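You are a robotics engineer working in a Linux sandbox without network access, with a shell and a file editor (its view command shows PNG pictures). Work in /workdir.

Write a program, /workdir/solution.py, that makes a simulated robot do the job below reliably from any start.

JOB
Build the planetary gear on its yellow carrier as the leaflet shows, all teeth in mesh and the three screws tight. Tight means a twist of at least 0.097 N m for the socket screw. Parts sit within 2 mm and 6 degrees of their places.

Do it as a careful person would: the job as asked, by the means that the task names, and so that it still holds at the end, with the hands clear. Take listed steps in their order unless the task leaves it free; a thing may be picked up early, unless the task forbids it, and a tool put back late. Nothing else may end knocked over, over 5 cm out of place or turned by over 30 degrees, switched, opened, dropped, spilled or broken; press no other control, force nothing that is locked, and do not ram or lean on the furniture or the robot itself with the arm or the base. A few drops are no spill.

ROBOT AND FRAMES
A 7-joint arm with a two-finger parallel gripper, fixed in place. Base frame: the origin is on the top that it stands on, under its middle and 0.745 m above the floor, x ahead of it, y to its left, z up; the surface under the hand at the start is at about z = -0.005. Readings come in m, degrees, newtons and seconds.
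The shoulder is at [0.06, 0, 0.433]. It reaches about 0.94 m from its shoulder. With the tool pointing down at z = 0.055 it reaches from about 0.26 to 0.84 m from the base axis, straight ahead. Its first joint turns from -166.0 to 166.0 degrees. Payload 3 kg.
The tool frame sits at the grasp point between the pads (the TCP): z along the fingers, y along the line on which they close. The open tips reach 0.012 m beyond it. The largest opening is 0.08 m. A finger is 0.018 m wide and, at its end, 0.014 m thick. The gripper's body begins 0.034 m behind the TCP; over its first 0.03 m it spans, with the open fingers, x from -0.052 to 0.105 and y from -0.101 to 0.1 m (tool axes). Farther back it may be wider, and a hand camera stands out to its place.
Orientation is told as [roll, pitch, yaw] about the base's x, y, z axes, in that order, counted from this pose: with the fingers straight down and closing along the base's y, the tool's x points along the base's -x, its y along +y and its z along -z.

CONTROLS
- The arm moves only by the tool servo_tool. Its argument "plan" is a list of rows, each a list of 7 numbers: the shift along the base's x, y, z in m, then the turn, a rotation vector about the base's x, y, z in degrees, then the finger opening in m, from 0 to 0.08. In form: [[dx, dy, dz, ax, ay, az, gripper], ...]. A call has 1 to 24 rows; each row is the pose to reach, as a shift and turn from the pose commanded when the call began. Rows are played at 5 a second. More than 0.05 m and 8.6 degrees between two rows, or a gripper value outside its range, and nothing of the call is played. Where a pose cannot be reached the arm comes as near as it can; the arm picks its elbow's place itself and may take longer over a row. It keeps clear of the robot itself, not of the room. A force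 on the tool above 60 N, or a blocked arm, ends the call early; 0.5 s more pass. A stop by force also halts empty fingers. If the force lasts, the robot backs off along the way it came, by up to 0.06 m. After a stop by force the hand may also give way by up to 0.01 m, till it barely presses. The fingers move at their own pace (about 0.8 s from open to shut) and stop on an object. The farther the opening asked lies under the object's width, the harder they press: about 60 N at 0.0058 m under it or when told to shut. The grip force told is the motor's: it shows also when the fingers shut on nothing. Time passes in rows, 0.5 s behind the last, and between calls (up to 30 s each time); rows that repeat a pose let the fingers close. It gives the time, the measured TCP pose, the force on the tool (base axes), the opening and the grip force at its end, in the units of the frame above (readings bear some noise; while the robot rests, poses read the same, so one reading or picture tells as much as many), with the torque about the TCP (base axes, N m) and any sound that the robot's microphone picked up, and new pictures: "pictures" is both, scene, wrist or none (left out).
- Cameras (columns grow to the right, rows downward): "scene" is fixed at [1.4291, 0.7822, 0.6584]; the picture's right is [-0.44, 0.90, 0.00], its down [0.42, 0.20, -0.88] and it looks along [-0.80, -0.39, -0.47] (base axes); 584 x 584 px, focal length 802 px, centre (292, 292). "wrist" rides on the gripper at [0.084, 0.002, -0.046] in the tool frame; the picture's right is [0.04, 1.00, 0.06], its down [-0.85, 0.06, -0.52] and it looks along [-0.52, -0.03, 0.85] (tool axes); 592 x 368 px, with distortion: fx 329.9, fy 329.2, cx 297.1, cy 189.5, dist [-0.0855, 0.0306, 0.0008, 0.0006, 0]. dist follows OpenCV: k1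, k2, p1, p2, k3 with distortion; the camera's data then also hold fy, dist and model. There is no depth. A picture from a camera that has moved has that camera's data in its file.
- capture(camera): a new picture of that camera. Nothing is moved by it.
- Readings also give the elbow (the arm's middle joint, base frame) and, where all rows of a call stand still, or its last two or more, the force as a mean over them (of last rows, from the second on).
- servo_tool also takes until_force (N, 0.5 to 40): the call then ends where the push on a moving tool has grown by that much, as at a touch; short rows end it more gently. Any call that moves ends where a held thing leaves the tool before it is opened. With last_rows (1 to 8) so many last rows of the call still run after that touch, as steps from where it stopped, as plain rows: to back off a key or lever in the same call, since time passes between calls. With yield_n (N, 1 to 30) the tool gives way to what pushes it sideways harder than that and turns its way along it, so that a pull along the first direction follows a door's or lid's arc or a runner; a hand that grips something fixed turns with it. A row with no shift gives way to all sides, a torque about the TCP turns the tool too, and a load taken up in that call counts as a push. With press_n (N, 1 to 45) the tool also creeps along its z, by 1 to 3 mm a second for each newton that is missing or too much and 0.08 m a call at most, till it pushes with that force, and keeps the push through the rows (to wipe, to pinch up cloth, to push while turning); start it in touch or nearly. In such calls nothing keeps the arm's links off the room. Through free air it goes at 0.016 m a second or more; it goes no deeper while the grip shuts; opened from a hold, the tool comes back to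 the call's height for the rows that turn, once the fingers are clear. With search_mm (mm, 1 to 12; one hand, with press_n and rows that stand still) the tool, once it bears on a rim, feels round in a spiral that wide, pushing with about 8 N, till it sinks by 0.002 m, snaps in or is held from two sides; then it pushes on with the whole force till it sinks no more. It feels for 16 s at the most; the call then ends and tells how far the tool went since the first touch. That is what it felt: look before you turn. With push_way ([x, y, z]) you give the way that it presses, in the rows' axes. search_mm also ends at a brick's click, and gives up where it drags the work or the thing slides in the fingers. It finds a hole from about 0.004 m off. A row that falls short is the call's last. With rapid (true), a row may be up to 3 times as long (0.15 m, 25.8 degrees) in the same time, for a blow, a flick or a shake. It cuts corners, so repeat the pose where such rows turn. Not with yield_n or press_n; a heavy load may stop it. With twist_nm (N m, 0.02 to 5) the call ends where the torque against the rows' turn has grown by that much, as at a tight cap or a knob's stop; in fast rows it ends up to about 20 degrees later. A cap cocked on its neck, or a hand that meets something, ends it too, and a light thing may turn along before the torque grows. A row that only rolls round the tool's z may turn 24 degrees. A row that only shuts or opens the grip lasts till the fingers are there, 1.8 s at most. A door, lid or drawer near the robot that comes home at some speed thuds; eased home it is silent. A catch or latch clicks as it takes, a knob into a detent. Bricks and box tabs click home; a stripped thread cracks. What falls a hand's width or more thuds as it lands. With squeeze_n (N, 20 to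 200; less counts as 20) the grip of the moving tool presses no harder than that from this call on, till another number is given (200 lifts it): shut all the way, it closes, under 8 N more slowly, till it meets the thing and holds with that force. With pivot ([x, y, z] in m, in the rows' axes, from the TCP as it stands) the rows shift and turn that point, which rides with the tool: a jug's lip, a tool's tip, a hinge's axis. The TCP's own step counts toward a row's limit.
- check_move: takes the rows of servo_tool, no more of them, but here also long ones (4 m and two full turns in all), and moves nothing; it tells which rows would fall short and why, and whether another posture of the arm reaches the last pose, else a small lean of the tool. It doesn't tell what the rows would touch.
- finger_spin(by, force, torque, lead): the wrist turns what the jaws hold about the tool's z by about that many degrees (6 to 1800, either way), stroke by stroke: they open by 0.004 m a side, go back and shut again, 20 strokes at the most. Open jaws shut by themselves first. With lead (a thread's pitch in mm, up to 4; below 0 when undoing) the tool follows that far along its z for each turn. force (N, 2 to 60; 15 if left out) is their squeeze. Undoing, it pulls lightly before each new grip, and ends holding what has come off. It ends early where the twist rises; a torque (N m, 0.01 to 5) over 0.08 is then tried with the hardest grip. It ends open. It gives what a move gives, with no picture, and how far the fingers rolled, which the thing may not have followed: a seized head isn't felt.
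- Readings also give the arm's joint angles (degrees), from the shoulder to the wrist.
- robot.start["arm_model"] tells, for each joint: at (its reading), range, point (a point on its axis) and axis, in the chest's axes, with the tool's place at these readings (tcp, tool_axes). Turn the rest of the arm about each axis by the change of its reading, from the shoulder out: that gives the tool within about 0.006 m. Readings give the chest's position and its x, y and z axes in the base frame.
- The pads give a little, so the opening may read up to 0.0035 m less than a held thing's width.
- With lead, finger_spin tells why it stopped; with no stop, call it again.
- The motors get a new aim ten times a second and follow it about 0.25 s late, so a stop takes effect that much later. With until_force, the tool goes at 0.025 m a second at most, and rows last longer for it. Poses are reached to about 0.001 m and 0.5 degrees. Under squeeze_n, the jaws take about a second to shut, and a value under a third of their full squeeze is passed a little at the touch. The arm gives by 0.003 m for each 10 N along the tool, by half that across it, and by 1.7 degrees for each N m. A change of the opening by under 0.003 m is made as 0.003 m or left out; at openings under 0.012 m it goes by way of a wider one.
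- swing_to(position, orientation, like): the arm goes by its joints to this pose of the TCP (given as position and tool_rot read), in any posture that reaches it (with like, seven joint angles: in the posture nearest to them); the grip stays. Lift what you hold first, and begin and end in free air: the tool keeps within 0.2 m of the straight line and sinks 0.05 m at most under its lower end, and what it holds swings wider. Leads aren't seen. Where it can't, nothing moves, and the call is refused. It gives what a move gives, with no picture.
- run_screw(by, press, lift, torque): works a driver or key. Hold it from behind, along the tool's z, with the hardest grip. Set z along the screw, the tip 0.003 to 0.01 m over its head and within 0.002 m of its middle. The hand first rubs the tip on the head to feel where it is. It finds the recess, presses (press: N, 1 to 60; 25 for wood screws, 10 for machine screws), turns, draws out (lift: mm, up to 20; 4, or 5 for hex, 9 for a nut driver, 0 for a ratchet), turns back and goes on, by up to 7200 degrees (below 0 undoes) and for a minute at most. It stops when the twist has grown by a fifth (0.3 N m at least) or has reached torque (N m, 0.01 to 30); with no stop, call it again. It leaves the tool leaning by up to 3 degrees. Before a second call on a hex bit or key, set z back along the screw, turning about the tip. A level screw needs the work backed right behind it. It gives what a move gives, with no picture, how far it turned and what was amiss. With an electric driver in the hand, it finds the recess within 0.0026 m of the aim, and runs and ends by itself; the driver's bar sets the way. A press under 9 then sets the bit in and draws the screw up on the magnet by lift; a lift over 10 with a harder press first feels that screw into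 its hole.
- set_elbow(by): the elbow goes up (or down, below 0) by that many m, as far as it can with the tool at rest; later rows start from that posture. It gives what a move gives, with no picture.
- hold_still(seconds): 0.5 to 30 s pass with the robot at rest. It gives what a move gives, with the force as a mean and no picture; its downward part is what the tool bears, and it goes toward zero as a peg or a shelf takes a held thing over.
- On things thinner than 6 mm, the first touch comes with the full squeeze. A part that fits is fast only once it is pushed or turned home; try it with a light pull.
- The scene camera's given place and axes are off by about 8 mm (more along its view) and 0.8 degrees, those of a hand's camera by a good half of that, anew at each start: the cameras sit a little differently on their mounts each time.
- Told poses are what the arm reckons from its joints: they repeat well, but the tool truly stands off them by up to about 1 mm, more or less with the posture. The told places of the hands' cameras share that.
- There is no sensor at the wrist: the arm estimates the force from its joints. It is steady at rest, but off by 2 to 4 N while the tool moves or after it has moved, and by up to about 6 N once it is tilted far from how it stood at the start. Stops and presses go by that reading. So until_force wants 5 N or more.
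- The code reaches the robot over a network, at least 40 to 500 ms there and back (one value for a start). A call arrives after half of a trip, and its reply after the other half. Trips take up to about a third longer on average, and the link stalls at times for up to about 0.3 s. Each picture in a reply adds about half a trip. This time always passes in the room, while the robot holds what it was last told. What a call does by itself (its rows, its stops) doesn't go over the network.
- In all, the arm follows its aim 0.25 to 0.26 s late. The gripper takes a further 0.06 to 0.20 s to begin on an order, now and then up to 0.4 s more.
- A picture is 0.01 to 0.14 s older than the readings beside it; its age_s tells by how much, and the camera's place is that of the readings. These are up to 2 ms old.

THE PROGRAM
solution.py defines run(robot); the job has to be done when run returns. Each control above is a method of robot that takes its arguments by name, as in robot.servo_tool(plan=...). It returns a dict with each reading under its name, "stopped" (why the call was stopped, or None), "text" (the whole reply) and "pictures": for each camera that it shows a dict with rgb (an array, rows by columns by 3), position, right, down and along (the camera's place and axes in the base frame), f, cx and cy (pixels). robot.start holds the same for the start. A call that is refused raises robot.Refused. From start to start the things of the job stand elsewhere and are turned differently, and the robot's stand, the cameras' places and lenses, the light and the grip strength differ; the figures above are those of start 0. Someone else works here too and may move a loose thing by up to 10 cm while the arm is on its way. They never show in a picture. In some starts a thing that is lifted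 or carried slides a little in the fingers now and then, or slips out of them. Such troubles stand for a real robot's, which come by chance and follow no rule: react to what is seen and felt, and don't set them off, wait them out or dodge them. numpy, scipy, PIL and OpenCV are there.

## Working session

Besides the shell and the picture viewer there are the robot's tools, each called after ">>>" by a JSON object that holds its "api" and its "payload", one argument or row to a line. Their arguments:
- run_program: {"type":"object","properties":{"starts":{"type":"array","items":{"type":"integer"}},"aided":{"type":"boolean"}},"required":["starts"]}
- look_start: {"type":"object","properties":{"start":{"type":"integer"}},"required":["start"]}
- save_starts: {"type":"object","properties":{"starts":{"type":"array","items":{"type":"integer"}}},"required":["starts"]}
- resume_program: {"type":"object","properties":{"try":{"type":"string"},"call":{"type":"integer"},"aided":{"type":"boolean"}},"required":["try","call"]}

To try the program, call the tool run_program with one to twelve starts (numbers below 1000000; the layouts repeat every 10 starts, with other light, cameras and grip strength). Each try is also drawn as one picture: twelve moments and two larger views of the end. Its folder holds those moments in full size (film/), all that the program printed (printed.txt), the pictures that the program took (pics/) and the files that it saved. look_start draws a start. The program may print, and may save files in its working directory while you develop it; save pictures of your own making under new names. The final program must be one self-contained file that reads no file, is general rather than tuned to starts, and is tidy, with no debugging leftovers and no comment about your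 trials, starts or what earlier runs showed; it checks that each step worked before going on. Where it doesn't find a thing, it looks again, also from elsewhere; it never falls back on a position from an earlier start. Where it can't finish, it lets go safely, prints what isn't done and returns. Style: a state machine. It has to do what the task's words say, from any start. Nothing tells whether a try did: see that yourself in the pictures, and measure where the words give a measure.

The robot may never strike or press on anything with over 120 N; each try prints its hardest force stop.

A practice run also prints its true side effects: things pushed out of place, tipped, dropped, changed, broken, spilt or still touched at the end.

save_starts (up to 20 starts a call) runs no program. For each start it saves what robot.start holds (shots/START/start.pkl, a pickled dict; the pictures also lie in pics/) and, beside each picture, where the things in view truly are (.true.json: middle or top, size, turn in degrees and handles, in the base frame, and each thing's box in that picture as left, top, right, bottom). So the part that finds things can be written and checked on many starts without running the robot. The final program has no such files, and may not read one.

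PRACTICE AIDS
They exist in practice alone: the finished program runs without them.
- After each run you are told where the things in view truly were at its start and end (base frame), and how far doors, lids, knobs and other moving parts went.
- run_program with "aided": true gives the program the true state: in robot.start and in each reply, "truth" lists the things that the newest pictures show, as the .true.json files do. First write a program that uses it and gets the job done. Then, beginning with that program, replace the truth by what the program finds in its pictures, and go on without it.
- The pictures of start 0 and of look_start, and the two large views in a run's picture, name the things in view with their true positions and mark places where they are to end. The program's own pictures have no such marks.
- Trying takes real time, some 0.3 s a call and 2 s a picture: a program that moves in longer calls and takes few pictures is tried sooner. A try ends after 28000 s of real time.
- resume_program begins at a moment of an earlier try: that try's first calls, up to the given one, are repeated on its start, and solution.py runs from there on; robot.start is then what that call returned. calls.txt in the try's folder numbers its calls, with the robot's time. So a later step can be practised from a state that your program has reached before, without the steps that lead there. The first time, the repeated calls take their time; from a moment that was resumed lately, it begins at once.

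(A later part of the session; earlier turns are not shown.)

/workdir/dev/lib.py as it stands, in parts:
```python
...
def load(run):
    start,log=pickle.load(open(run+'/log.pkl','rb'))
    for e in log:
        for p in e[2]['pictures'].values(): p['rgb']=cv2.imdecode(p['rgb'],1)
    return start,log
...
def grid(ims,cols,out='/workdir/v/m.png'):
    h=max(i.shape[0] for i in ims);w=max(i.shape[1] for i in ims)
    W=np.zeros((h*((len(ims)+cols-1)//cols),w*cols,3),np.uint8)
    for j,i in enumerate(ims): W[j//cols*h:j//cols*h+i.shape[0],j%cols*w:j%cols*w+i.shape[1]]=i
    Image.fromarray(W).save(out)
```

```bash
cd /workdir && ls . src dev runs v && wc -l src/*.py dev/*.py && cat src/a_head.py src/b_view.py src/c_carrier.py
```

```text
.:
dev
mont.py
pics
runs
shots
solution.py
src
start0
v

dev:
cal0.npy
g0.py
g1.py
g2.py
g3.py
g4.py
g5.py
lib.py
spy.py
t1.py
t_survey.py
x.py

runs:
002_start0
003_start0
004_start0
005_start0
006_start1
006_start10
006_start2
006_start3
006_start4
006_start5
006_start6
006_start7
006_start8
006_start9

src:
a_head.py
b_view.py
c_carrier.py
e_space.py
f_arm.py

v:
leaf.png
m.png
m2.png
sc0.png
sc12.png
sc18.png
sc6.png
wr.png
   78 src/a_head.py
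  141 src/b_view.py
  122 src/c_carrier.py
  162 src/e_space.py
   84 src/f_arm.py
   66 dev/g0.py
   42 dev/g1.py
   41 dev/g2.py
   15 dev/g3.py
   26 dev/g4.py
   14 dev/g5.py
   18 dev/lib.py
   29 dev/spy.py
    5 dev/t1.py
   39 dev/t_survey.py
   27 dev/x.py
  909 total
"""Builds the planetary stage on its yellow carrier, in the order of the leaflet.

A pose is [x, y, z, yaw, pitch, roll] in metres and degrees in the base frame. Sizes of the
kit are nominal; they are multiplied by the scale that is measured on the carrier.
"""
from dataclasses import dataclass, field, replace

import cv2
import numpy as np
from scipy import ndimage
from scipy.optimize import least_squares
from scipy.spatial.transform import Rotation

MM = 0.001
UP = np.array([0.0, 0.0, 1.0])

# The robot.
SHOULDER = np.array([0.06, 0.0])
TOOL_DOWN = np.diag([-1.0, 1.0, -1.0])
TIP = 12 * MM
WIDE_OPEN = 80 * MM
BENCH_GUESS = -5 * MM

# The carrier; heights count from its face.
CARRIER_HEIGHT = 20 * MM
CARRIER_RADIUS = 76.5 * MM
BOLT_CIRCLE = 70 * MM
BOLT_HOLE = 3.1 * MM
PIN_CIRCLE = 34 * MM
PIN_RADIUS = 6 * MM
PIN_HEIGHT = 36 * MM

# The leaflet's stand.
LEAFLET_WIDTH = 0.40
LEAFLET_LENGTH = 0.28
LEAFLET_SLOPE = 60.0


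class Trouble(Exception):
    """A step did not work."""


def heading(degrees):
    """Level unit vectors at these angles."""
    angle = np.radians(degrees)
    return np.stack([np.cos(angle), np.sin(angle), np.zeros_like(angle)], axis=-1)


def bearing(vector):
    return np.degrees(np.arctan2(vector[..., 1], vector[..., 0]))


def wrap(degrees, period=360.0):
    return (degrees + period / 2) % period - period / 2


def apart(a, b):
    """Distance as seen from above."""
    return np.linalg.norm(np.asarray(a)[..., :2] - np.asarray(b)[..., :2], axis=-1)


def spokes(count):
    return heading(np.arange(count) * 360.0 / count)


def attitude(pose):
    return Rotation.from_euler("xyz", np.asarray(pose)[..., :2:-1], degrees=True)


def tool_axes(pose):
    """The tool's x, y and z as columns."""
    return attitude(pose).as_matrix() @ TOOL_DOWN


def shifted(pose, shift):
    moved = np.array(pose, dtype=float)
    moved[..., :3] += shift
    return moved


# ---------------------------------------------------------------------------- pictures

class View:
    """A picture with its camera. Colours are logarithmic, so that light only adds to them."""

    def __init__(self, picture, hidden=()):
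        self.told_place = np.array(picture["position"], dtype=float)
        axes = np.array([picture["right"], picture["down"], picture["along"]]).T
        self.told_axes = Rotation.from_matrix(axes).as_matrix()
        self.place, self.axes = self.told_place, self.told_axes
        self.focal = np.array([picture["f"], picture.get("fy", picture["f"])])
        self.middle = np.array([picture["cx"], picture["cy"]]) - 0.5
        self.dist = np.array(picture.get("dist", np.zeros(5)), dtype=float)
        smooth = cv2.GaussianBlur(np.asarray(picture["rgb"], dtype=np.float32), (0, 0), 0.6)
        self.image = np.log(smooth + 12)
        self.cast = np.zeros(3, dtype=np.float32)
        for corners in hidden:
            self.blank(corners)

    def remount(self, mount):
        """Corrects the told camera by a shift and a turn in its own axes."""
        self.place = self.told_place + self.told_axes @ mount[:3]
        self.axes = self.told_axes @ Rotation.from_rotvec(mount[3:]).as_matrix()

    def blank(self, corners):
        """Takes out the pixels that a convex body hides."""
        pixels = self.pixels(corners, limit=9.0)
        pixels = pixels[pixels[:, 0] > -9000]
        if len(pixels) > 2:
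            mask = np.zeros(self.image.shape[:2], np.uint8)
            cv2.fillConvexPoly(mask, cv2.convexHull(pixels.astype(np.int32)), 1)
            self.image[mask > 0] = np.nan

    def _distort(self, x, y):
        k1, k2, p1, p2, k3 = self.dist
        r2 = x * x + y * y
        gain = 1 + r2 * (k1 + r2 * (k2 + r2 * k3))
        return np.stack([x * gain + 2 * p1 * x * y + p2 * (r2 + 2 * x * x),
                         y * gain + p1 * (r2 + 2 * y * y) + 2 * p2 * x * y], axis=-1)

    def pixels(self, points, limit=2.5):
        local = (points - self.place) @ self.axes
        depth = np.maximum(local[..., 2], 1e-4)
        x, y = local[..., 0] / depth, local[..., 1] / depth
        pixels = self._distort(x, y) * self.focal + self.middle
        pixels[x * x + y * y > limit] = -1e4
        return pixels

    def rays(self, pixels):
        wanted = (np.asarray(pixels) - self.middle) / self.focal
        plain = wanted.copy()
        for _ in range(10):
            plain += wanted - self._distort(plain[..., 0], plain[..., 1])
        return np.concatenate([plain, np.ones_like(plain[..., :1])], axis=-1) @ self.axes.T

    def to_height(self, points, height):
        """Slides points along their lines of sight to another height."""
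        sight = points - self.place
        return self.place + sight * (height - self.place[2]) / sight[..., 2:]

    def colours(self, points):
        """The colour seen at each point; NaN where it is out of view."""
        pixels = self.pixels(points).astype(np.float32).reshape(-1, 2)
        rows = np.resize(pixels, (len(pixels) // 512 + 1, 512, 2))
        seen = cv2.remap(self.image, rows, None, cv2.INTER_LINEAR, borderValue=(np.nan,) * 3)
        return (seen.reshape(-1, 3)[:len(pixels)] - self.cast).reshape(points.shape)

    def grain(self, point):
        """The size of a pixel at that point."""
        return np.linalg.norm(point - self.place) / self.focal[0]


class Plan:
    """A picture redrawn from above, on the level plane through a point."""

    def __init__(self, view, centre, reach, step):
        ticks = np.arange(-reach, reach + step / 2, step)
        x, y = np.meshgrid(ticks, ticks)
        self.points = np.stack([x, y, np.zeros_like(x)], axis=-1) + centre
        self.colours = view.colours(self.points)
        self.step = step

    def around(self, layer, radius, count):
        """For every cell, the layer's values at so many places on a circle round it."""
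        layer = np.ascontiguousarray(layer, dtype=np.float32)
        flags = cv2.INTER_LINEAR | cv2.WARP_INVERSE_MAP
        return np.array([cv2.warpAffine(layer, np.array([[1, 0, x], [0, 1, y]]), layer.shape,
                                        flags=flags, borderValue=np.nan)
                         for x, y, _ in spokes(count) * radius / self.step])

    def peaks(self, score, least, spacing, most):
        """The best local maxima of a score, as (value, point)."""
        score = np.nan_to_num(score, nan=-9.0)
        tops = ndimage.maximum_filter(score, 2 * int(spacing / self.step) + 1)
        chosen = (score == tops) & (score > least)
        order = np.argsort(-score[chosen])[:most]
        return list(zip(score[chosen][order], self.points[chosen][order]))


def yellowness(colours):
    return np.minimum(colours[..., 0], colours[..., 1]) - colours[..., 2]


def share(contrast, enough):
    """How far a contrast is there all round (first axis), from 0 to 1."""
    return np.clip(np.nan_to_num(contrast) / enough, -0.5, 1).mean(axis=0)


def trace_circle(view, centre, radius, slack, weights=None, count=48):
    """Edge points near a level circle. With weights, that mix of colours rises outward."""
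    step = min(view.grain(centre) / 3, slack / 4)
    offsets = np.arange(-slack, slack + step / 2, step)
    ways = spokes(count)
    profile = np.exp(view.colours(centre + ways[:, None] * (radius + offsets)[:, None]))
    slope = ndimage.gaussian_filter1d(profile, 1.5, axis=1, order=1, mode="nearest")
    slope = np.linalg.norm(slope, axis=2) if weights is None else slope @ np.asarray(weights)
    seen = np.isfinite(slope).all(axis=1)
    slope = np.nan_to_num(slope)
    best = slope.argmax(axis=1)
    inner = np.clip(best, 1, len(offsets) - 2)
    before, top, after = (slope[np.arange(count), inner + k] for k in (-1, 0, 1))
    fine = 0.5 * (after - before) / np.maximum(2 * top - before - after, 1e-6)
    good = seen & (best == inner) & (top * view.grain(centre) / step > 1.5)
    return (centre + ways * (radius + offsets[inner] + fine * step)[:, None])[good]


def fit_circle(points, centre, radius):
    """Middle, radius and scatter of the level circle through most of the points."""
    guess = np.array([centre[0], centre[1], radius])
    weight = np.ones(len(points))
    for _ in range(8):
        distance = apart(points, guess)
        slopes = np.column_stack([(points[:, :2] - guess[:2]) / distance[:, None], np.ones(len(points))])
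        miss = distance - guess[2]
        change = np.linalg.lstsq(slopes * weight[:, None], miss * weight, rcond=1e-3)[0]
        guess += change
        miss = np.abs(miss - slopes @ change)
        weight = 1 / np.hypot(1, miss / (1.5 * np.median(miss) + 0.03 * MM))
    return np.array([guess[0], guess[1], centre[2]]), guess[2], np.median(miss)


# ---------------------------------------------------------------------------- the carrier

@dataclass
class Carrier:
    centre: np.ndarray  # the middle of its face
    turn: float = 0.0  # the bearing of the first pin
    scale: float = 1.0

    @property
    def bench(self):
        return self.centre[2] - CARRIER_HEIGHT * self.scale

    def holes(self):
        return self.centre + heading(self.turn + 15 + 30 * np.arange(12)) * BOLT_CIRCLE * self.scale

    def pins(self):
        """The feet of the three pins."""
        return self.centre + heading(self.turn + 120 * np.arange(3)) * PIN_CIRCLE * self.scale


def spot_carrier(view):
    """Places where a yellow rim runs round a grey face, as (score, point)."""
    plan = Plan(view, np.array([0.25, 0.0, BENCH_GUESS + CARRIER_HEIGHT]), 0.75, 3 * MM)
    yellow = yellowness(plan.colours)
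    face = np.maximum(plan.around(yellow, 53 * MM, 24), plan.around(yellow, 45 * MM, 24))
    scores = [share(plan.around(yellow, BOLT_CIRCLE * scale, 24) - face, 0.35) for scale in (0.93, 1.0, 1.07)]
    return plan.peaks(cv2.GaussianBlur(np.max(scores, axis=0), (0, 0), 1), 0.5, 0.08, 3)


def find_bolt_circle(view, guess, reach):
    """The carrier as one picture shows it, with the numbers and places of its bolt holes."""
    plan = Plan(view, guess.centre, CARRIER_RADIUS + reach, 0.8 * MM)
    red = plan.colours[..., 0]
    depth = np.min(plan.around(red, 4.6 * MM * guess.scale, 8), axis=0) - cv2.GaussianBlur(red, (0, 0), 1.5)
    yellow = np.median(plan.around(yellowness(plan.colours), 4.6 * MM * guess.scale, 8), axis=0)
    spots = np.array([point for _, point in plan.peaks(depth * (yellow > 0.3), 0.15, 5 * MM, 50)])
    best, support = None, 3
    for first in spots:
        for second in spots[np.abs(apart(spots, first) / (36.2 * MM * guess.scale) - 1) < 0.16]:
            chord = second - first
            centre = first + chord / 2 + np.cross(UP, chord) / (2 * np.tan(np.radians(15)))
            turn = guess.turn + wrap(bearing(first - centre) - 15 - guess.turn, 30)
            carrier = Carrier(centre, turn, apart(first, centre) / BOLT_CIRCLE)
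            miss = apart(carrier.holes()[:, None], spots).min(axis=1)
            count = np.clip(1 - (miss / (6 * MM)) ** 2, 0, 1).sum()
            if count > support:
                best, support = carrier, count
    if best is None:
        return None
    numbers, places = [], []
    for number, hole in enumerate(best.holes()):
        spot = spots[apart(spots, hole).argmin()]
        rim = trace_circle(view, spot, BOLT_HOLE * best.scale, 2 * MM, (1, 0.5, 0), 24)
        if apart(spot, hole) < 5 * MM and len(rim) >= 20:
            place, radius, scatter = fit_circle(rim, spot, BOLT_HOLE)
            if abs(radius - BOLT_HOLE * best.scale) < 0.7 * MM and scatter < 0.25 * MM:
                numbers.append(number)
                places.append(place)
    return (best, np.array(numbers), np.array(places)) if len(numbers) >= 4 else None


def locate_carrier(view, carrier, reach):
    """The carrier's place as the arm reckons it in the posture of this view."""
    found = find_bolt_circle(view, carrier, reach)
    if found is None:
        return None
    rough, numbers, places = found

    def misses(values):
        holes = Carrier(values[:3], values[3], carrier.scale).holes()[numbers]
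        off = (view.to_height(places, values[2]) - holes)[:, :2]
        return np.append(off, 0.3 * (values[2] - carrier.centre[2])) / MM

    fit = least_squares(misses, [*rough.centre, rough.turn], loss="soft_l1", f_scale=0.15, x_scale="jac")
    if np.median(np.abs(fit.fun)) > 0.3 or abs(fit.x[2] - carrier.centre[2]) > 3 * MM:
        return None
    return Carrier(fit.x[:3], fit.x[3], carrier.scale)


def calibrate(views, guess):
    """Solves for the camera's mount and for the carrier from views of the bolt holes."""
    sightings = []
    for view in views:
        found = find_bolt_circle(view, guess, 0.04)
        if found:
            guess = found[0]
            sightings.append((view, found[1], view.pixels(found[2])))
    if len(sightings) < 5:
        raise Trouble("the carrier's bolt holes are not seen")

    def misses(values):
        holes = Carrier(values[:3], *values[3:5]).holes()
        off = [values[5:8] / 0.01, values[8:] / 0.02]
        for view, numbers, pixels in sightings:
            view.remount(values[5:])
            off.append((view.pixels(holes[numbers]) - pixels).ravel())
        return np.concatenate(off)

    start = np.concatenate([guess.centre, [guess.turn, guess.scale], np.zeros(6)])
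    fit = least_squares(misses, start, loss="soft_l1", f_scale=0.7, x_scale="jac")
    if np.percentile(np.abs(fit.fun), 95) > 1.8:
        raise Trouble("the views of the carrier do not agree")
    for view in views:
        view.remount(fit.x[5:])
    choices = [Carrier(fit.x[:3], fit.x[3] + 30 * k, fit.x[4]) for k in range(4)]
    return fit.x[5:], max(choices, key=lambda carrier: pins_seen(views, carrier))


def pins_seen(views, carrier):
    """How clearly dark tapped holes show where this carrier has the tops of its pins."""
    tops = carrier.pins() + UP * PIN_HEIGHT * carrier.scale
    rims = tops + spokes(8)[:, None] * 4.5 * MM * carrier.scale
    return np.mean([share((view.colours(rims) - view.colours(tops))[..., 1], 0.6) for view in views])


def colour_cast(views, carrier):
    """The camera's tint, read off the carrier's grey face."""
    face = carrier.centre + spokes(36) * 55 * MM * carrier.scale
    colours = np.concatenate([view.colours(face) + view.cast for view in views])
    return np.nanmedian(colours - colours.mean(axis=1, keepdims=True), axis=0)
```

```bash
cd /workdir && cat src/e_space.py src/f_arm.py dev/t_survey.py dev/spy.py dev/lib.py
```

```text
# ---------------------------------------------------------------------------- room to move

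@dataclass
class Post:
    """An upright cylinder that reaches down to the bench."""
    top: np.ndarray
    radius: float

    def distance(self, points):
        side = np.hypot(points[..., 0] - self.top[0], points[..., 1] - self.top[1]) - self.radius
        over = points[..., 2] - self.top[2]
        return np.hypot(np.maximum(side, 0), np.maximum(over, 0)) + np.minimum(np.maximum(side, over), 0)


@dataclass
class Box:
    centre: np.ndarray
    half: tuple
    axes: np.ndarray = field(default_factory=lambda: np.eye(3))

    def distance(self, points):
        out = np.abs((points - self.centre) @ self.axes) - self.half
        return np.linalg.norm(np.maximum(out, 0), axis=-1) + np.minimum(out.max(axis=-1), 0)


ROBOT_BODY = [
    Box(np.array([-0.01, 0.045, 0.088]), (0.16, 0.175, 0.015)),
    Post(np.array([0.0, 0.0, 0.08]), 0.125),
    Post(np.array([*SHOULDER, 0.125]), 0.074),
    Post(np.array([*SHOULDER, 0.5]), 0.062),
    Box(np.array([*SHOULDER, 0.42]), (0.085, 0.085, 0.09)),
]


def prism(low, high, spacing):
    """Points on the skin of a body between two rectangles (x from, x to, y from, y to, z)."""
    low, high = np.array(low), np.array(high)
    sizes = (low[1] - low[0], low[3] - low[2], high[4] - low[4])
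    u, v, w = np.meshgrid(*(np.linspace(0, 1, int(abs(size) / spacing) + 2) for size in sizes))
    skin = (u % 1 == 0) | (v % 1 == 0) | (w == 0)
    u, v, cut = u[skin], v[skin], low + w[skin][:, None] * (high - low)
    return np.column_stack([cut[:, 0] + u * (cut[:, 1] - cut[:, 0]),
                            cut[:, 2] + v * (cut[:, 3] - cut[:, 2]), cut[:, 4]]) * MM


def finger_points(opening, side, spare=0.0, spacing=4.5):
    pad = opening / 2 / MM
    return prism((-9 - spare, 9 + spare, pad - spare, pad + 14 + spare, 12 + spare),
                 (-10.5 - spare, 10.5 + spare, pad - spare, pad + 28 + spare, -34), spacing) * (1, side, 1)


class Body:
    """The arm's kinematics and the hand's shape."""

    def __init__(self, start):
        model = start["arm_model"]
        chest, axes = np.array(start["chest position"]), np.array(start["chest axes"])
        self.rest = np.radians(model["at"])
        self.limits = np.radians(model["range"])
        self.joint_points = np.array(model["point"]) @ axes + chest
        self.joint_axes = np.array(model["axis"]) @ axes
        self.tcp = np.array(start["position"])
        self.tool = tool_axes(np.concatenate([self.tcp, start["tool_rot"][::-1]]))
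        camera = View(start["pictures"]["wrist"])
        self.lens = (camera.place - self.tcp) @ self.tool
        self.lens_axes = self.tool.T @ camera.axes
        housing = prism((-16, 16, -16, 16, 4), (-16, 16, -16, 16, -30), 8) @ self.lens_axes.T + self.lens
        self.hand = np.concatenate([
            prism((-21, 21, -102, 102, -34), (-32, 32, -103, 103, -110), 9),
            prism((-52, -20, -18, 18, -46), (-52, -20, -18, 18, -90), 9),
            prism((-48, 48, -90, 60, -110), (-52, 52, -60, 60, -250), 25),
            np.linspace((0.03, 0, -0.095), housing.mean(axis=0), 8), housing])

    def forward(self, joints):
        """Joint points, joint axes, TCP and tool axes for rows of joint angles."""
        turn, shift = np.tile(np.eye(3), (len(joints), 1, 1)), np.zeros((len(joints), 3))
        points, axes = [], []
        for point, axis, angle in zip(self.joint_points, self.joint_axes, (joints - self.rest).T):
            points.append(turn @ point + shift)
            axes.append(turn @ axis)
            turn = turn @ Rotation.from_rotvec(angle[:, None] * axis).as_matrix()
            shift = points[-1] - turn @ point
        return np.stack(points, axis=1), np.stack(axes, axis=1), turn @ self.tcp + shift, turn @ self.tool

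    def solve(self, poses):
        """Joint angles (degrees) with the elbow up for rows of poses, and which of them are reached."""
        azimuth = bearing(poses[:, :2] - SHOULDER)
        joints = np.tile([0.0, 25, 0, 120, 0, 35, 0], (len(poses), 1))
        joints[:, 0], joints[:, 6] = azimuth, azimuth - poses[:, 3]
        joints, wanted = np.radians(joints), tool_axes(poses)
        low, high = self.limits[:, 0] + 0.03, self.limits[:, 1] - 0.03
        low[3] = np.radians(33)
        ease = np.array([1, 1, 0.5, 1, 1, 1, 1])
        for _ in range(25):
            points, axes, tcp, tool = self.forward(joints)
            twist = Rotation.from_matrix(wanted @ tool.transpose(0, 2, 1)).as_rotvec()
            miss = np.hstack([poses[:, :3] - tcp, 0.3 * twist])
            slopes = np.concatenate([np.cross(axes, tcp[:, None] - points), 0.3 * axes], axis=2) * ease[:, None]
            pull = np.linalg.solve(slopes.transpose(0, 2, 1) @ slopes + 2e-4 * np.eye(6), miss[..., None])
            change = (slopes @ pull)[..., 0] * ease
            change /= np.maximum(1, np.abs(change).max(axis=1, keepdims=True) / 0.35)
            joints = np.clip(joints + change, low, high)
        return np.degrees(joints), np.linalg.norm(miss, axis=1) < 0.5 * MM

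    def strain(self, poses, obstacles):
        """How awkward each pose is for the arm; infinite if it is out of reach or a link would touch."""
        joints, reached = self.solve(poses)
        points = self.forward(np.radians(joints))[0]
        forearm = np.linspace(points[:, 3], points[:, 5], 6, axis=1)
        for obstacle in obstacles:
            reached &= obstacle.distance(forearm).min(axis=1) > 0.055
        limits = np.degrees(self.limits)
        margin = np.minimum(joints - limits[:, 0], limits[:, 1] - joints)
        cost = (np.maximum(0, 1 - margin / 20) ** 2).sum(axis=1) + (joints[:, 2] / 60) ** 2
        cost += np.maximum(0, (55 - joints[:, 3]) / 20) ** 2 + (joints[:, 4] / 120) ** 2
        return np.where(reached, cost, np.inf)

    def clearance(self, poses, opening, obstacles, load=None, enough=0.03):
        """The least gap between the obstacles and the hand (with a load in tool axes) at each pose."""
        groups = [(finger_points(opening, 1), 0), (finger_points(opening, -1), 0), (self.hand, 2 * MM)]
        if load is not None:
            groups.append((load, 0))
        axes = tool_axes(poses).transpose(0, 2, 1)
        gaps = np.full(len(poses), enough)
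        for skin, spare in groups:
            for patch in np.array_split(skin, len(skin) // 150 + 1):
                middle = patch.mean(axis=0)
                size = np.linalg.norm(patch - middle, axis=1).max() + spare
                middles = middle @ axes + poses[:, :3]
                for obstacle in obstacles:
                    near = np.flatnonzero((obstacle.distance(middles) - size < gaps) & (gaps > -2 * MM))
                    if len(near):
                        points = patch @ axes[near] + poses[near, None, :3]
                        gaps[near] = np.minimum(gaps[near], obstacle.distance(points).min(axis=1) - spare)
        return gaps

    def with_lens_at(self, place, poses):
        """The poses shifted so that the hand's camera is at that place."""
        return shifted(poses, place - poses[..., :3] - tool_axes(poses) @ self.lens)

    def aimed_at(self, point, distance, poses):
        """The poses shifted so that the point lies in the middle of the picture."""
        return self.with_lens_at(point - tool_axes(poses) @ self.lens_axes[:, 2] * distance, poses)


def poses_at(point, yaws, pitches):
    """All these attitudes at one point, with the yaw in the range of the wrist."""
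    middle = bearing(point[:2] - SHOULDER) + 45
    return np.array([[*point, middle + wrap(yaw - middle), pitch, 0.0] for pitch in pitches for yaw in yaws])


def arc(start, goal, height):
    """Poses from one to another: up to a height, round the robot's column, and down."""
    ends = np.array([start, goal])
    count = int(max(apart(start, goal) / 0.025, np.abs(goal[3:] - start[3:]).max() / 8)) + 2
    level = np.linspace(start, goal, count)
    radii = np.linspace(*apart(ends, SHOULDER), count)
    level[:, :2] = SHOULDER + heading(np.linspace(*bearing(ends[:, :2] - SHOULDER), count))[:, :2] * radii[:, None]
    level[:, 2] = np.maximum(level[:, 2], height)
    return np.vstack([level, goal])


# ---------------------------------------------------------------------------- the arm

class Arm:
    """Moves the tool through absolute poses and keeps track of the pose that is commanded."""

    def __init__(self, robot):
        self.robot = robot
        self.reading = robot.start
        joints = robot.start["joint angles"]
        self.pose = np.array([0, 0, 0, joints[0] + joints[2] - joints[4] - joints[6], 0, 0])
        self.pose = self.measured
        self.opening = min(robot.start["opening"], WIDE_OPEN)

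    @property
    def measured(self):
        roll, pitch, yaw = self.reading["tool_rot"]
        return np.array([*self.reading["position"], self.pose[3] + wrap(yaw - self.pose[3]), pitch, roll])

    @property
    def force(self):
        return np.array(self.reading.get("mean force", self.reading["contact_force"]))

    @property
    def width(self):
        return self.reading["opening"]

    def play(self, poses, openings=None, **options):
        """Plays one row for each pose; tells why the call was stopped, if it was."""
        poses = np.array(poses)
        openings = np.full(len(poses), self.opening) if openings is None else np.array(openings)
        turns = (attitude(poses) * attitude(self.pose).inv()).as_rotvec(degrees=True)
        rows = np.column_stack([poses[:, :3] - self.pose[:3], turns, openings])
        self.reading = self.robot.servo_tool(plan=rows.tolist(), **options)
        stopped = self.reading["stopped"]
        way = np.vstack([self.pose, poses])
        self.pose, self.opening = poses[-1], openings[-1]
        if stopped:
            way = np.linspace(way[:-1], way[1:], 50, axis=1).reshape(-1, 6)
            off = way - self.measured
            off[:, 3:] = wrap(off[:, 3:]) * MM
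            self.pose = way[np.linalg.norm(off, axis=1).argmin()]
            if np.linalg.norm(off, axis=1).min() > 2.5 * MM:
                self.pose = self.measured
        return stopped

    def follow(self, way, speed=0.2, **options):
        """Goes through poses, starting and ending gently; tells why it was stopped, if it was."""
        way = np.vstack([self.pose, way])
        turns = np.degrees((attitude(way[1:]) * attitude(way[:-1]).inv()).magnitude())
        lengths = np.linalg.norm(np.diff(way[:, :3], axis=0), axis=1)
        clock = np.append(0, np.cumsum(np.maximum(lengths / (0.2 * speed), turns / 8.2) + 1e-6))
        count = int(np.ceil(clock[-1] + 0.9))
        pace = np.ones(count)
        pace[[0, -1]] = 0.55
        ticks = np.cumsum(pace) / pace.sum() * clock[-1]
        rows = np.column_stack([np.interp(ticks, clock, column) for column in way.T])
        for part in np.array_split(rows, (count + 23) // 24):
            stopped = self.play(part, **options)
            if stopped:
                return stopped
        return None

    def go(self, way, speed=0.2):
        """A move through free air."""
        stopped = self.follow(way, speed)
        if stopped:
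            raise Trouble(f"a move was stopped ({stopped})")
        off = self.measured - self.pose
        if np.linalg.norm(off[:3]) > 6 * MM:
            self.pose = self.measured
            raise Trouble("a move fell short")

    def jaws(self, opening, **options):
        self.play([self.pose] * 3, [opening] * 3, **options)

    def reaches(self, way):
        """Asks the robot whether it could go through these poses."""
        way = np.array(way)
        way = way[np.unique(np.linspace(0, len(way) - 1, 24).round().astype(int))]
        turns = (attitude(way) * attitude(self.pose).inv()).as_rotvec(degrees=True)
        rows = np.column_stack([way[:, :3] - self.pose[:3], turns, np.full(len(way), self.opening)])
        return self.robot.check_move(plan=rows.tolist())


def run(robot):
    arm, body = Arm(robot), Body(robot.start)
    spots = sorted([s for p in robot.start["pictures"].values() for s in spot_carrier(View(p))], key=lambda s: -s[0])
    print(spots)
    c = spots[0][1]
    def snap():
        return View(robot.capture(camera="wrist")["pictures"]["wrist"])
    def best(poses, extra):
        cost = body.strain(poses, ROBOT_BODY) + extra + np.abs(poses[:, 3] - arm.pose[3]) / 300
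        cost[body.clearance(poses, 0.08, ROBOT_BODY) < 0.02] = np.inf
        return poses[cost.argmin()], cost.min()
    az = bearing(c[:2] - SHOULDER)
    for way in [np.zeros(3), *heading(az + 30 + 60 * np.arange(6))]:
        spot = c + way * 0.29
        lens = c + way * 0.15 + UP * 0.38
        poses = body.with_lens_at(lens, poses_at(lens, range(0, 360, 15), (0, 10, 20, 30, 40, 50)))
        sight = (spot - lens) / np.linalg.norm(spot - lens)
        off = np.degrees(np.arccos(np.clip(tool_axes(poses) @ body.lens_axes[:, 2] @ sight, -1, 1)))
        p, cost = best(poses, (off / 12) ** 2)
        print(p, cost)
        if cost < 20:
            arm.go(arc(arm.pose, p, 0.3)); TAG['k'] = 'survey'
            v = snap()
            print(arm.reading['joint angles'], body.solve(p[None])[0].round())
            if not way.any():
                guess = find_bolt_circle(v, Carrier(c), 0.1)[0]
    views = []
    for yaw, pitch, dist in ((-80, 0, 0.22), (0, 0, 0.19), (0, 35, 0.2), (0, 15, 0.3), (90, 0, 0.2), (180, 0, 0.2), (180, 20, 0.2), (90, 30, 0.2)):
        poses = body.aimed_at(guess.centre, dist, poses_at(c, az + yaw + np.array([0, -20, 20]), [pitch, pitch - 10]))
        p, cost = best(poses, np.array([0, 1, 1, 1, 2, 2]) * 0.5)
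        print(p, cost)
        if cost < 20:
            arm.go(arc(arm.pose, p, 0.1)); TAG['k'] = 'cal'
            views.append(snap())
    print(calibrate(views, guess))
    arm.jaws(0); TAG['k'] = 'fing'; snap()
    print(arm.reaches([shifted(arm.pose, UP * 0.05)])['text'])


_run = run
def run(robot):
    import pickle, time, traceback
    log = []
    class Spy:
        start = robot.start
        Refused = robot.Refused
        def __getattr__(self, name):
            def call(**kw):
                r = getattr(robot, name)(**kw)
                st = [f.name for f in traceback.extract_stack()[:-1]]
                log.append((name, kw, r, st[len(st) - 1 - st[::-1].index('run'):], dict(TAG)))
                TAG['n'] = len(log)
                if 'truth' in r: TRUTH[:] = r['truth']
                return r
            return call
    try:
        _run(Spy())
    finally:
        for e in log:
            for p in e[2]['pictures'].values():
                p['rgb'] = cv2.imencode('.png', p['rgb'])[1]
        pickle.dump((robot.start, log), open('log.pkl', 'wb'))
        print('cpu', round(time.process_time()))
TAG = {}
TRUTH = []
np.set_printoptions(precision=4, suppress=True, linewidth=170)
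import glob,pickle,json,sys,os
_ns=globals()
for _f in sorted(glob.glob('/workdir/src/*.py')): exec(compile(open(_f).read(),_f,'exec'),_ns)
from PIL import Image
np.set_printoptions(precision=4,suppress=True,linewidth=170)
import warnings; warnings.simplefilter('ignore')
def load(run):
    start,log=pickle.load(open(run+'/log.pkl','rb'))
    for e in log:
        for p in e[2]['pictures'].values(): p['rgb']=cv2.imdecode(p['rgb'],1)
    return start,log
def truth(i): return json.load(open(f'/workdir/shots/{i%10}/pics/000_scene.true.json'))['things']
def show(colours): return np.clip(np.exp(np.nan_to_num(colours))-12,0,255).astype(np.uint8)
def grid(ims,cols,out='/workdir/v/m.png'):
    h=max(i.shape[0] for i in ims);w=max(i.shape[1] for i in ims)
    W=np.zeros((h*((len(ims)+cols-1)//cols),w*cols,3),np.uint8)
    for j,i in enumerate(ims): W[j//cols*h:j//cols*h+i.shape[0],j%cols*w:j%cols*w+i.shape[1]]=i
    Image.fromarray(W).save(out)
```

View /workdir/start0/pics/000_scene.png

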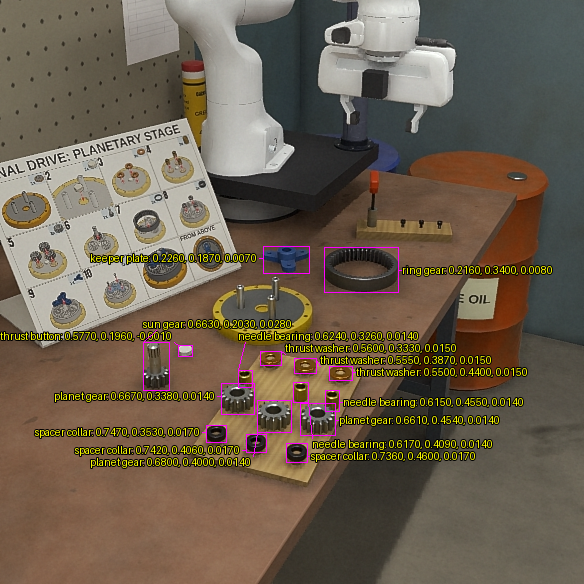

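```bash
cd /workdir && cat > dev/s1.py <<'EOF'
from lib import *
k=sys.argv[1]
start,log=load(f'/workdir/runs/006_start{k}')
ims=[e[2]['pictures']['wrist']['rgb'] for e in log if e[0]=='capture' and e[4].get('k')=='survey']
ims.append(start['pictures']['wrist']['rgb'])
ims.append(cv2.resize(start['pictures']['scene']['rgb'],(368,368)))
grid(ims,3)
EOF
python3 dev/s1.py 10; cp v/m.png v/m1.png; python3 dev/s1.py 3; cat shots/3/pics/000_scene.true.json | python3 -c "
import json,sys
d=json.load(sys.stdin)
print(d.keys())
for t in d['things']: print(t)"
```

```text
dict_keys(['time_s', 'things'])
{'name': 'thrust washer', 'centre': [0.36, -0.05, 0.017], 'size': [0.028, 0.028, 0.004], 'yaw': -4.0, 'tilt': 0, 'foot_top_z': [0.015, 0.019], 'box': [212, 299, 229, 306]}
{'name': 'thrust washer', 'centre': [0.368, 0.003, 0.017], 'size': [0.028, 0.028, 0.004], 'yaw': -12.0, 'tilt': 0, 'foot_top_z': [0.015, 0.019], 'box': [243, 300, 260, 307]}
{'name': 'thrust washer', 'centre': [0.375, 0.057, 0.017], 'size': [0.028, 0.028, 0.004], 'yaw': 1.0, 'tilt': 0, 'foot_top_z': [0.015, 0.019], 'box': [275, 301, 292, 309]}
{'name': 'needle bearing', 'centre': [0.291, -0.022, 0.015], 'size': [0.017, 0.017, 0.019], 'yaw': 55.0, 'tilt': 0, 'foot_top_z': [0.005, 0.024], 'box': [236, 285, 246, 298]}
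{'name': 'needle bearing', 'centre': [0.292, 0.023, 0.015], 'size': [0.017, 0.017, 0.019], 'yaw': -69.0, 'tilt': 0, 'foot_top_z': [0.005, 0.024], 'box': [261, 285, 270, 298]}
{'name': 'needle bearing', 'centre': [0.3, 0.067, 0.015], 'size': [0.017, 0.017, 0.019], 'yaw': 163.0, 'tilt': 0, 'foot_top_z': [0.005, 0.024], 'box': [286, 287, 295, 299]}
{'name': 'planet gear', 'centre': [0.231, -0.032, 0.015], 'size': [0.039, 0.039, 0.019], 'yaw': -164.0, 'tilt': 0, 'foot_top_z': [0.005, 0.024], 'box': [228, 275, 249, 290]}
{'name': 'planet gear', 'centre': [0.239, 0.022, 0.015], 'size': [0.039, 0.039, 0.019], 'yaw': 3.0, 'tilt': 0, 'foot_top_z': [0.005, 0.024], 'box': [256, 276, 277, 291]}
{'name': 'planet gear', 'centre': [0.261, 0.082, 0.015], 'size': [0.039, 0.039, 0.019], 'yaw': -157.0, 'tilt': 0, 'foot_top_z': [0.005, 0.024], 'box': [288, 279, 310, 294]}
{'name': 'spacer collar', 'centre': [0.166, -0.023, 0.018], 'size': [0.022, 0.022, 0.008], 'yaw': -8.0, 'tilt': 0, 'foot_top_z': [0.015, 0.022], 'box': [241, 268, 252, 275]}
{'name': 'spacer collar', 'centre': [0.174, 0.031, 0.018], 'size': [0.022, 0.022, 0.008], 'yaw': -64.0, 'tilt': 0, 'foot_top_z': [0.015, 0.022], 'box': [267, 269, 279, 276]}
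{'name': 'spacer collar', 'centre': [0.181, 0.084, 0.018], 'size': [0.022, 0.022, 0.008], 'yaw': -8.0, 'tilt': 0, 'foot_top_z': [0.015, 0.022], 'box': [294, 270, 306, 277]}
{'name': 'thrust button', 'centre': [0.347, 0.152, 0.0], 'size': [0.019, 0.018, 0.008], 'yaw': 32.0, 'tilt': 0, 'foot_top_z': [-0.004, 0.003], 'box': [334, 306, 345, 313]}
{'name': 'sun gear', 'centre': [0.235, 0.204, 0.025], 'size': [0.032, 0.032, 0.058], 'yaw': -5.0, 'tilt': 0, 'foot_top_z': [-0.004, 0.054], 'box': [355, 261, 372, 294]}
{'name': 'ring gear', 'centre': [0.715, 0.057, 0.007], 'size': [0.117, 0.117, 0.022], 'yaw': 6.0, 'tilt': 0, 'foot_top_z': [-0.004, 0.018], 'box': [224, 375, 326, 439]}
{'name': 'keeper plate', 'centre': [0.716, 0.2, 0.006], 'size': [0.077, 0.07, 0.021], 'yaw': -9.0, 'tilt': 0, 'foot_top_z': [-0.004, 0.017], 'box': [366, 391, 429, 429]}
```

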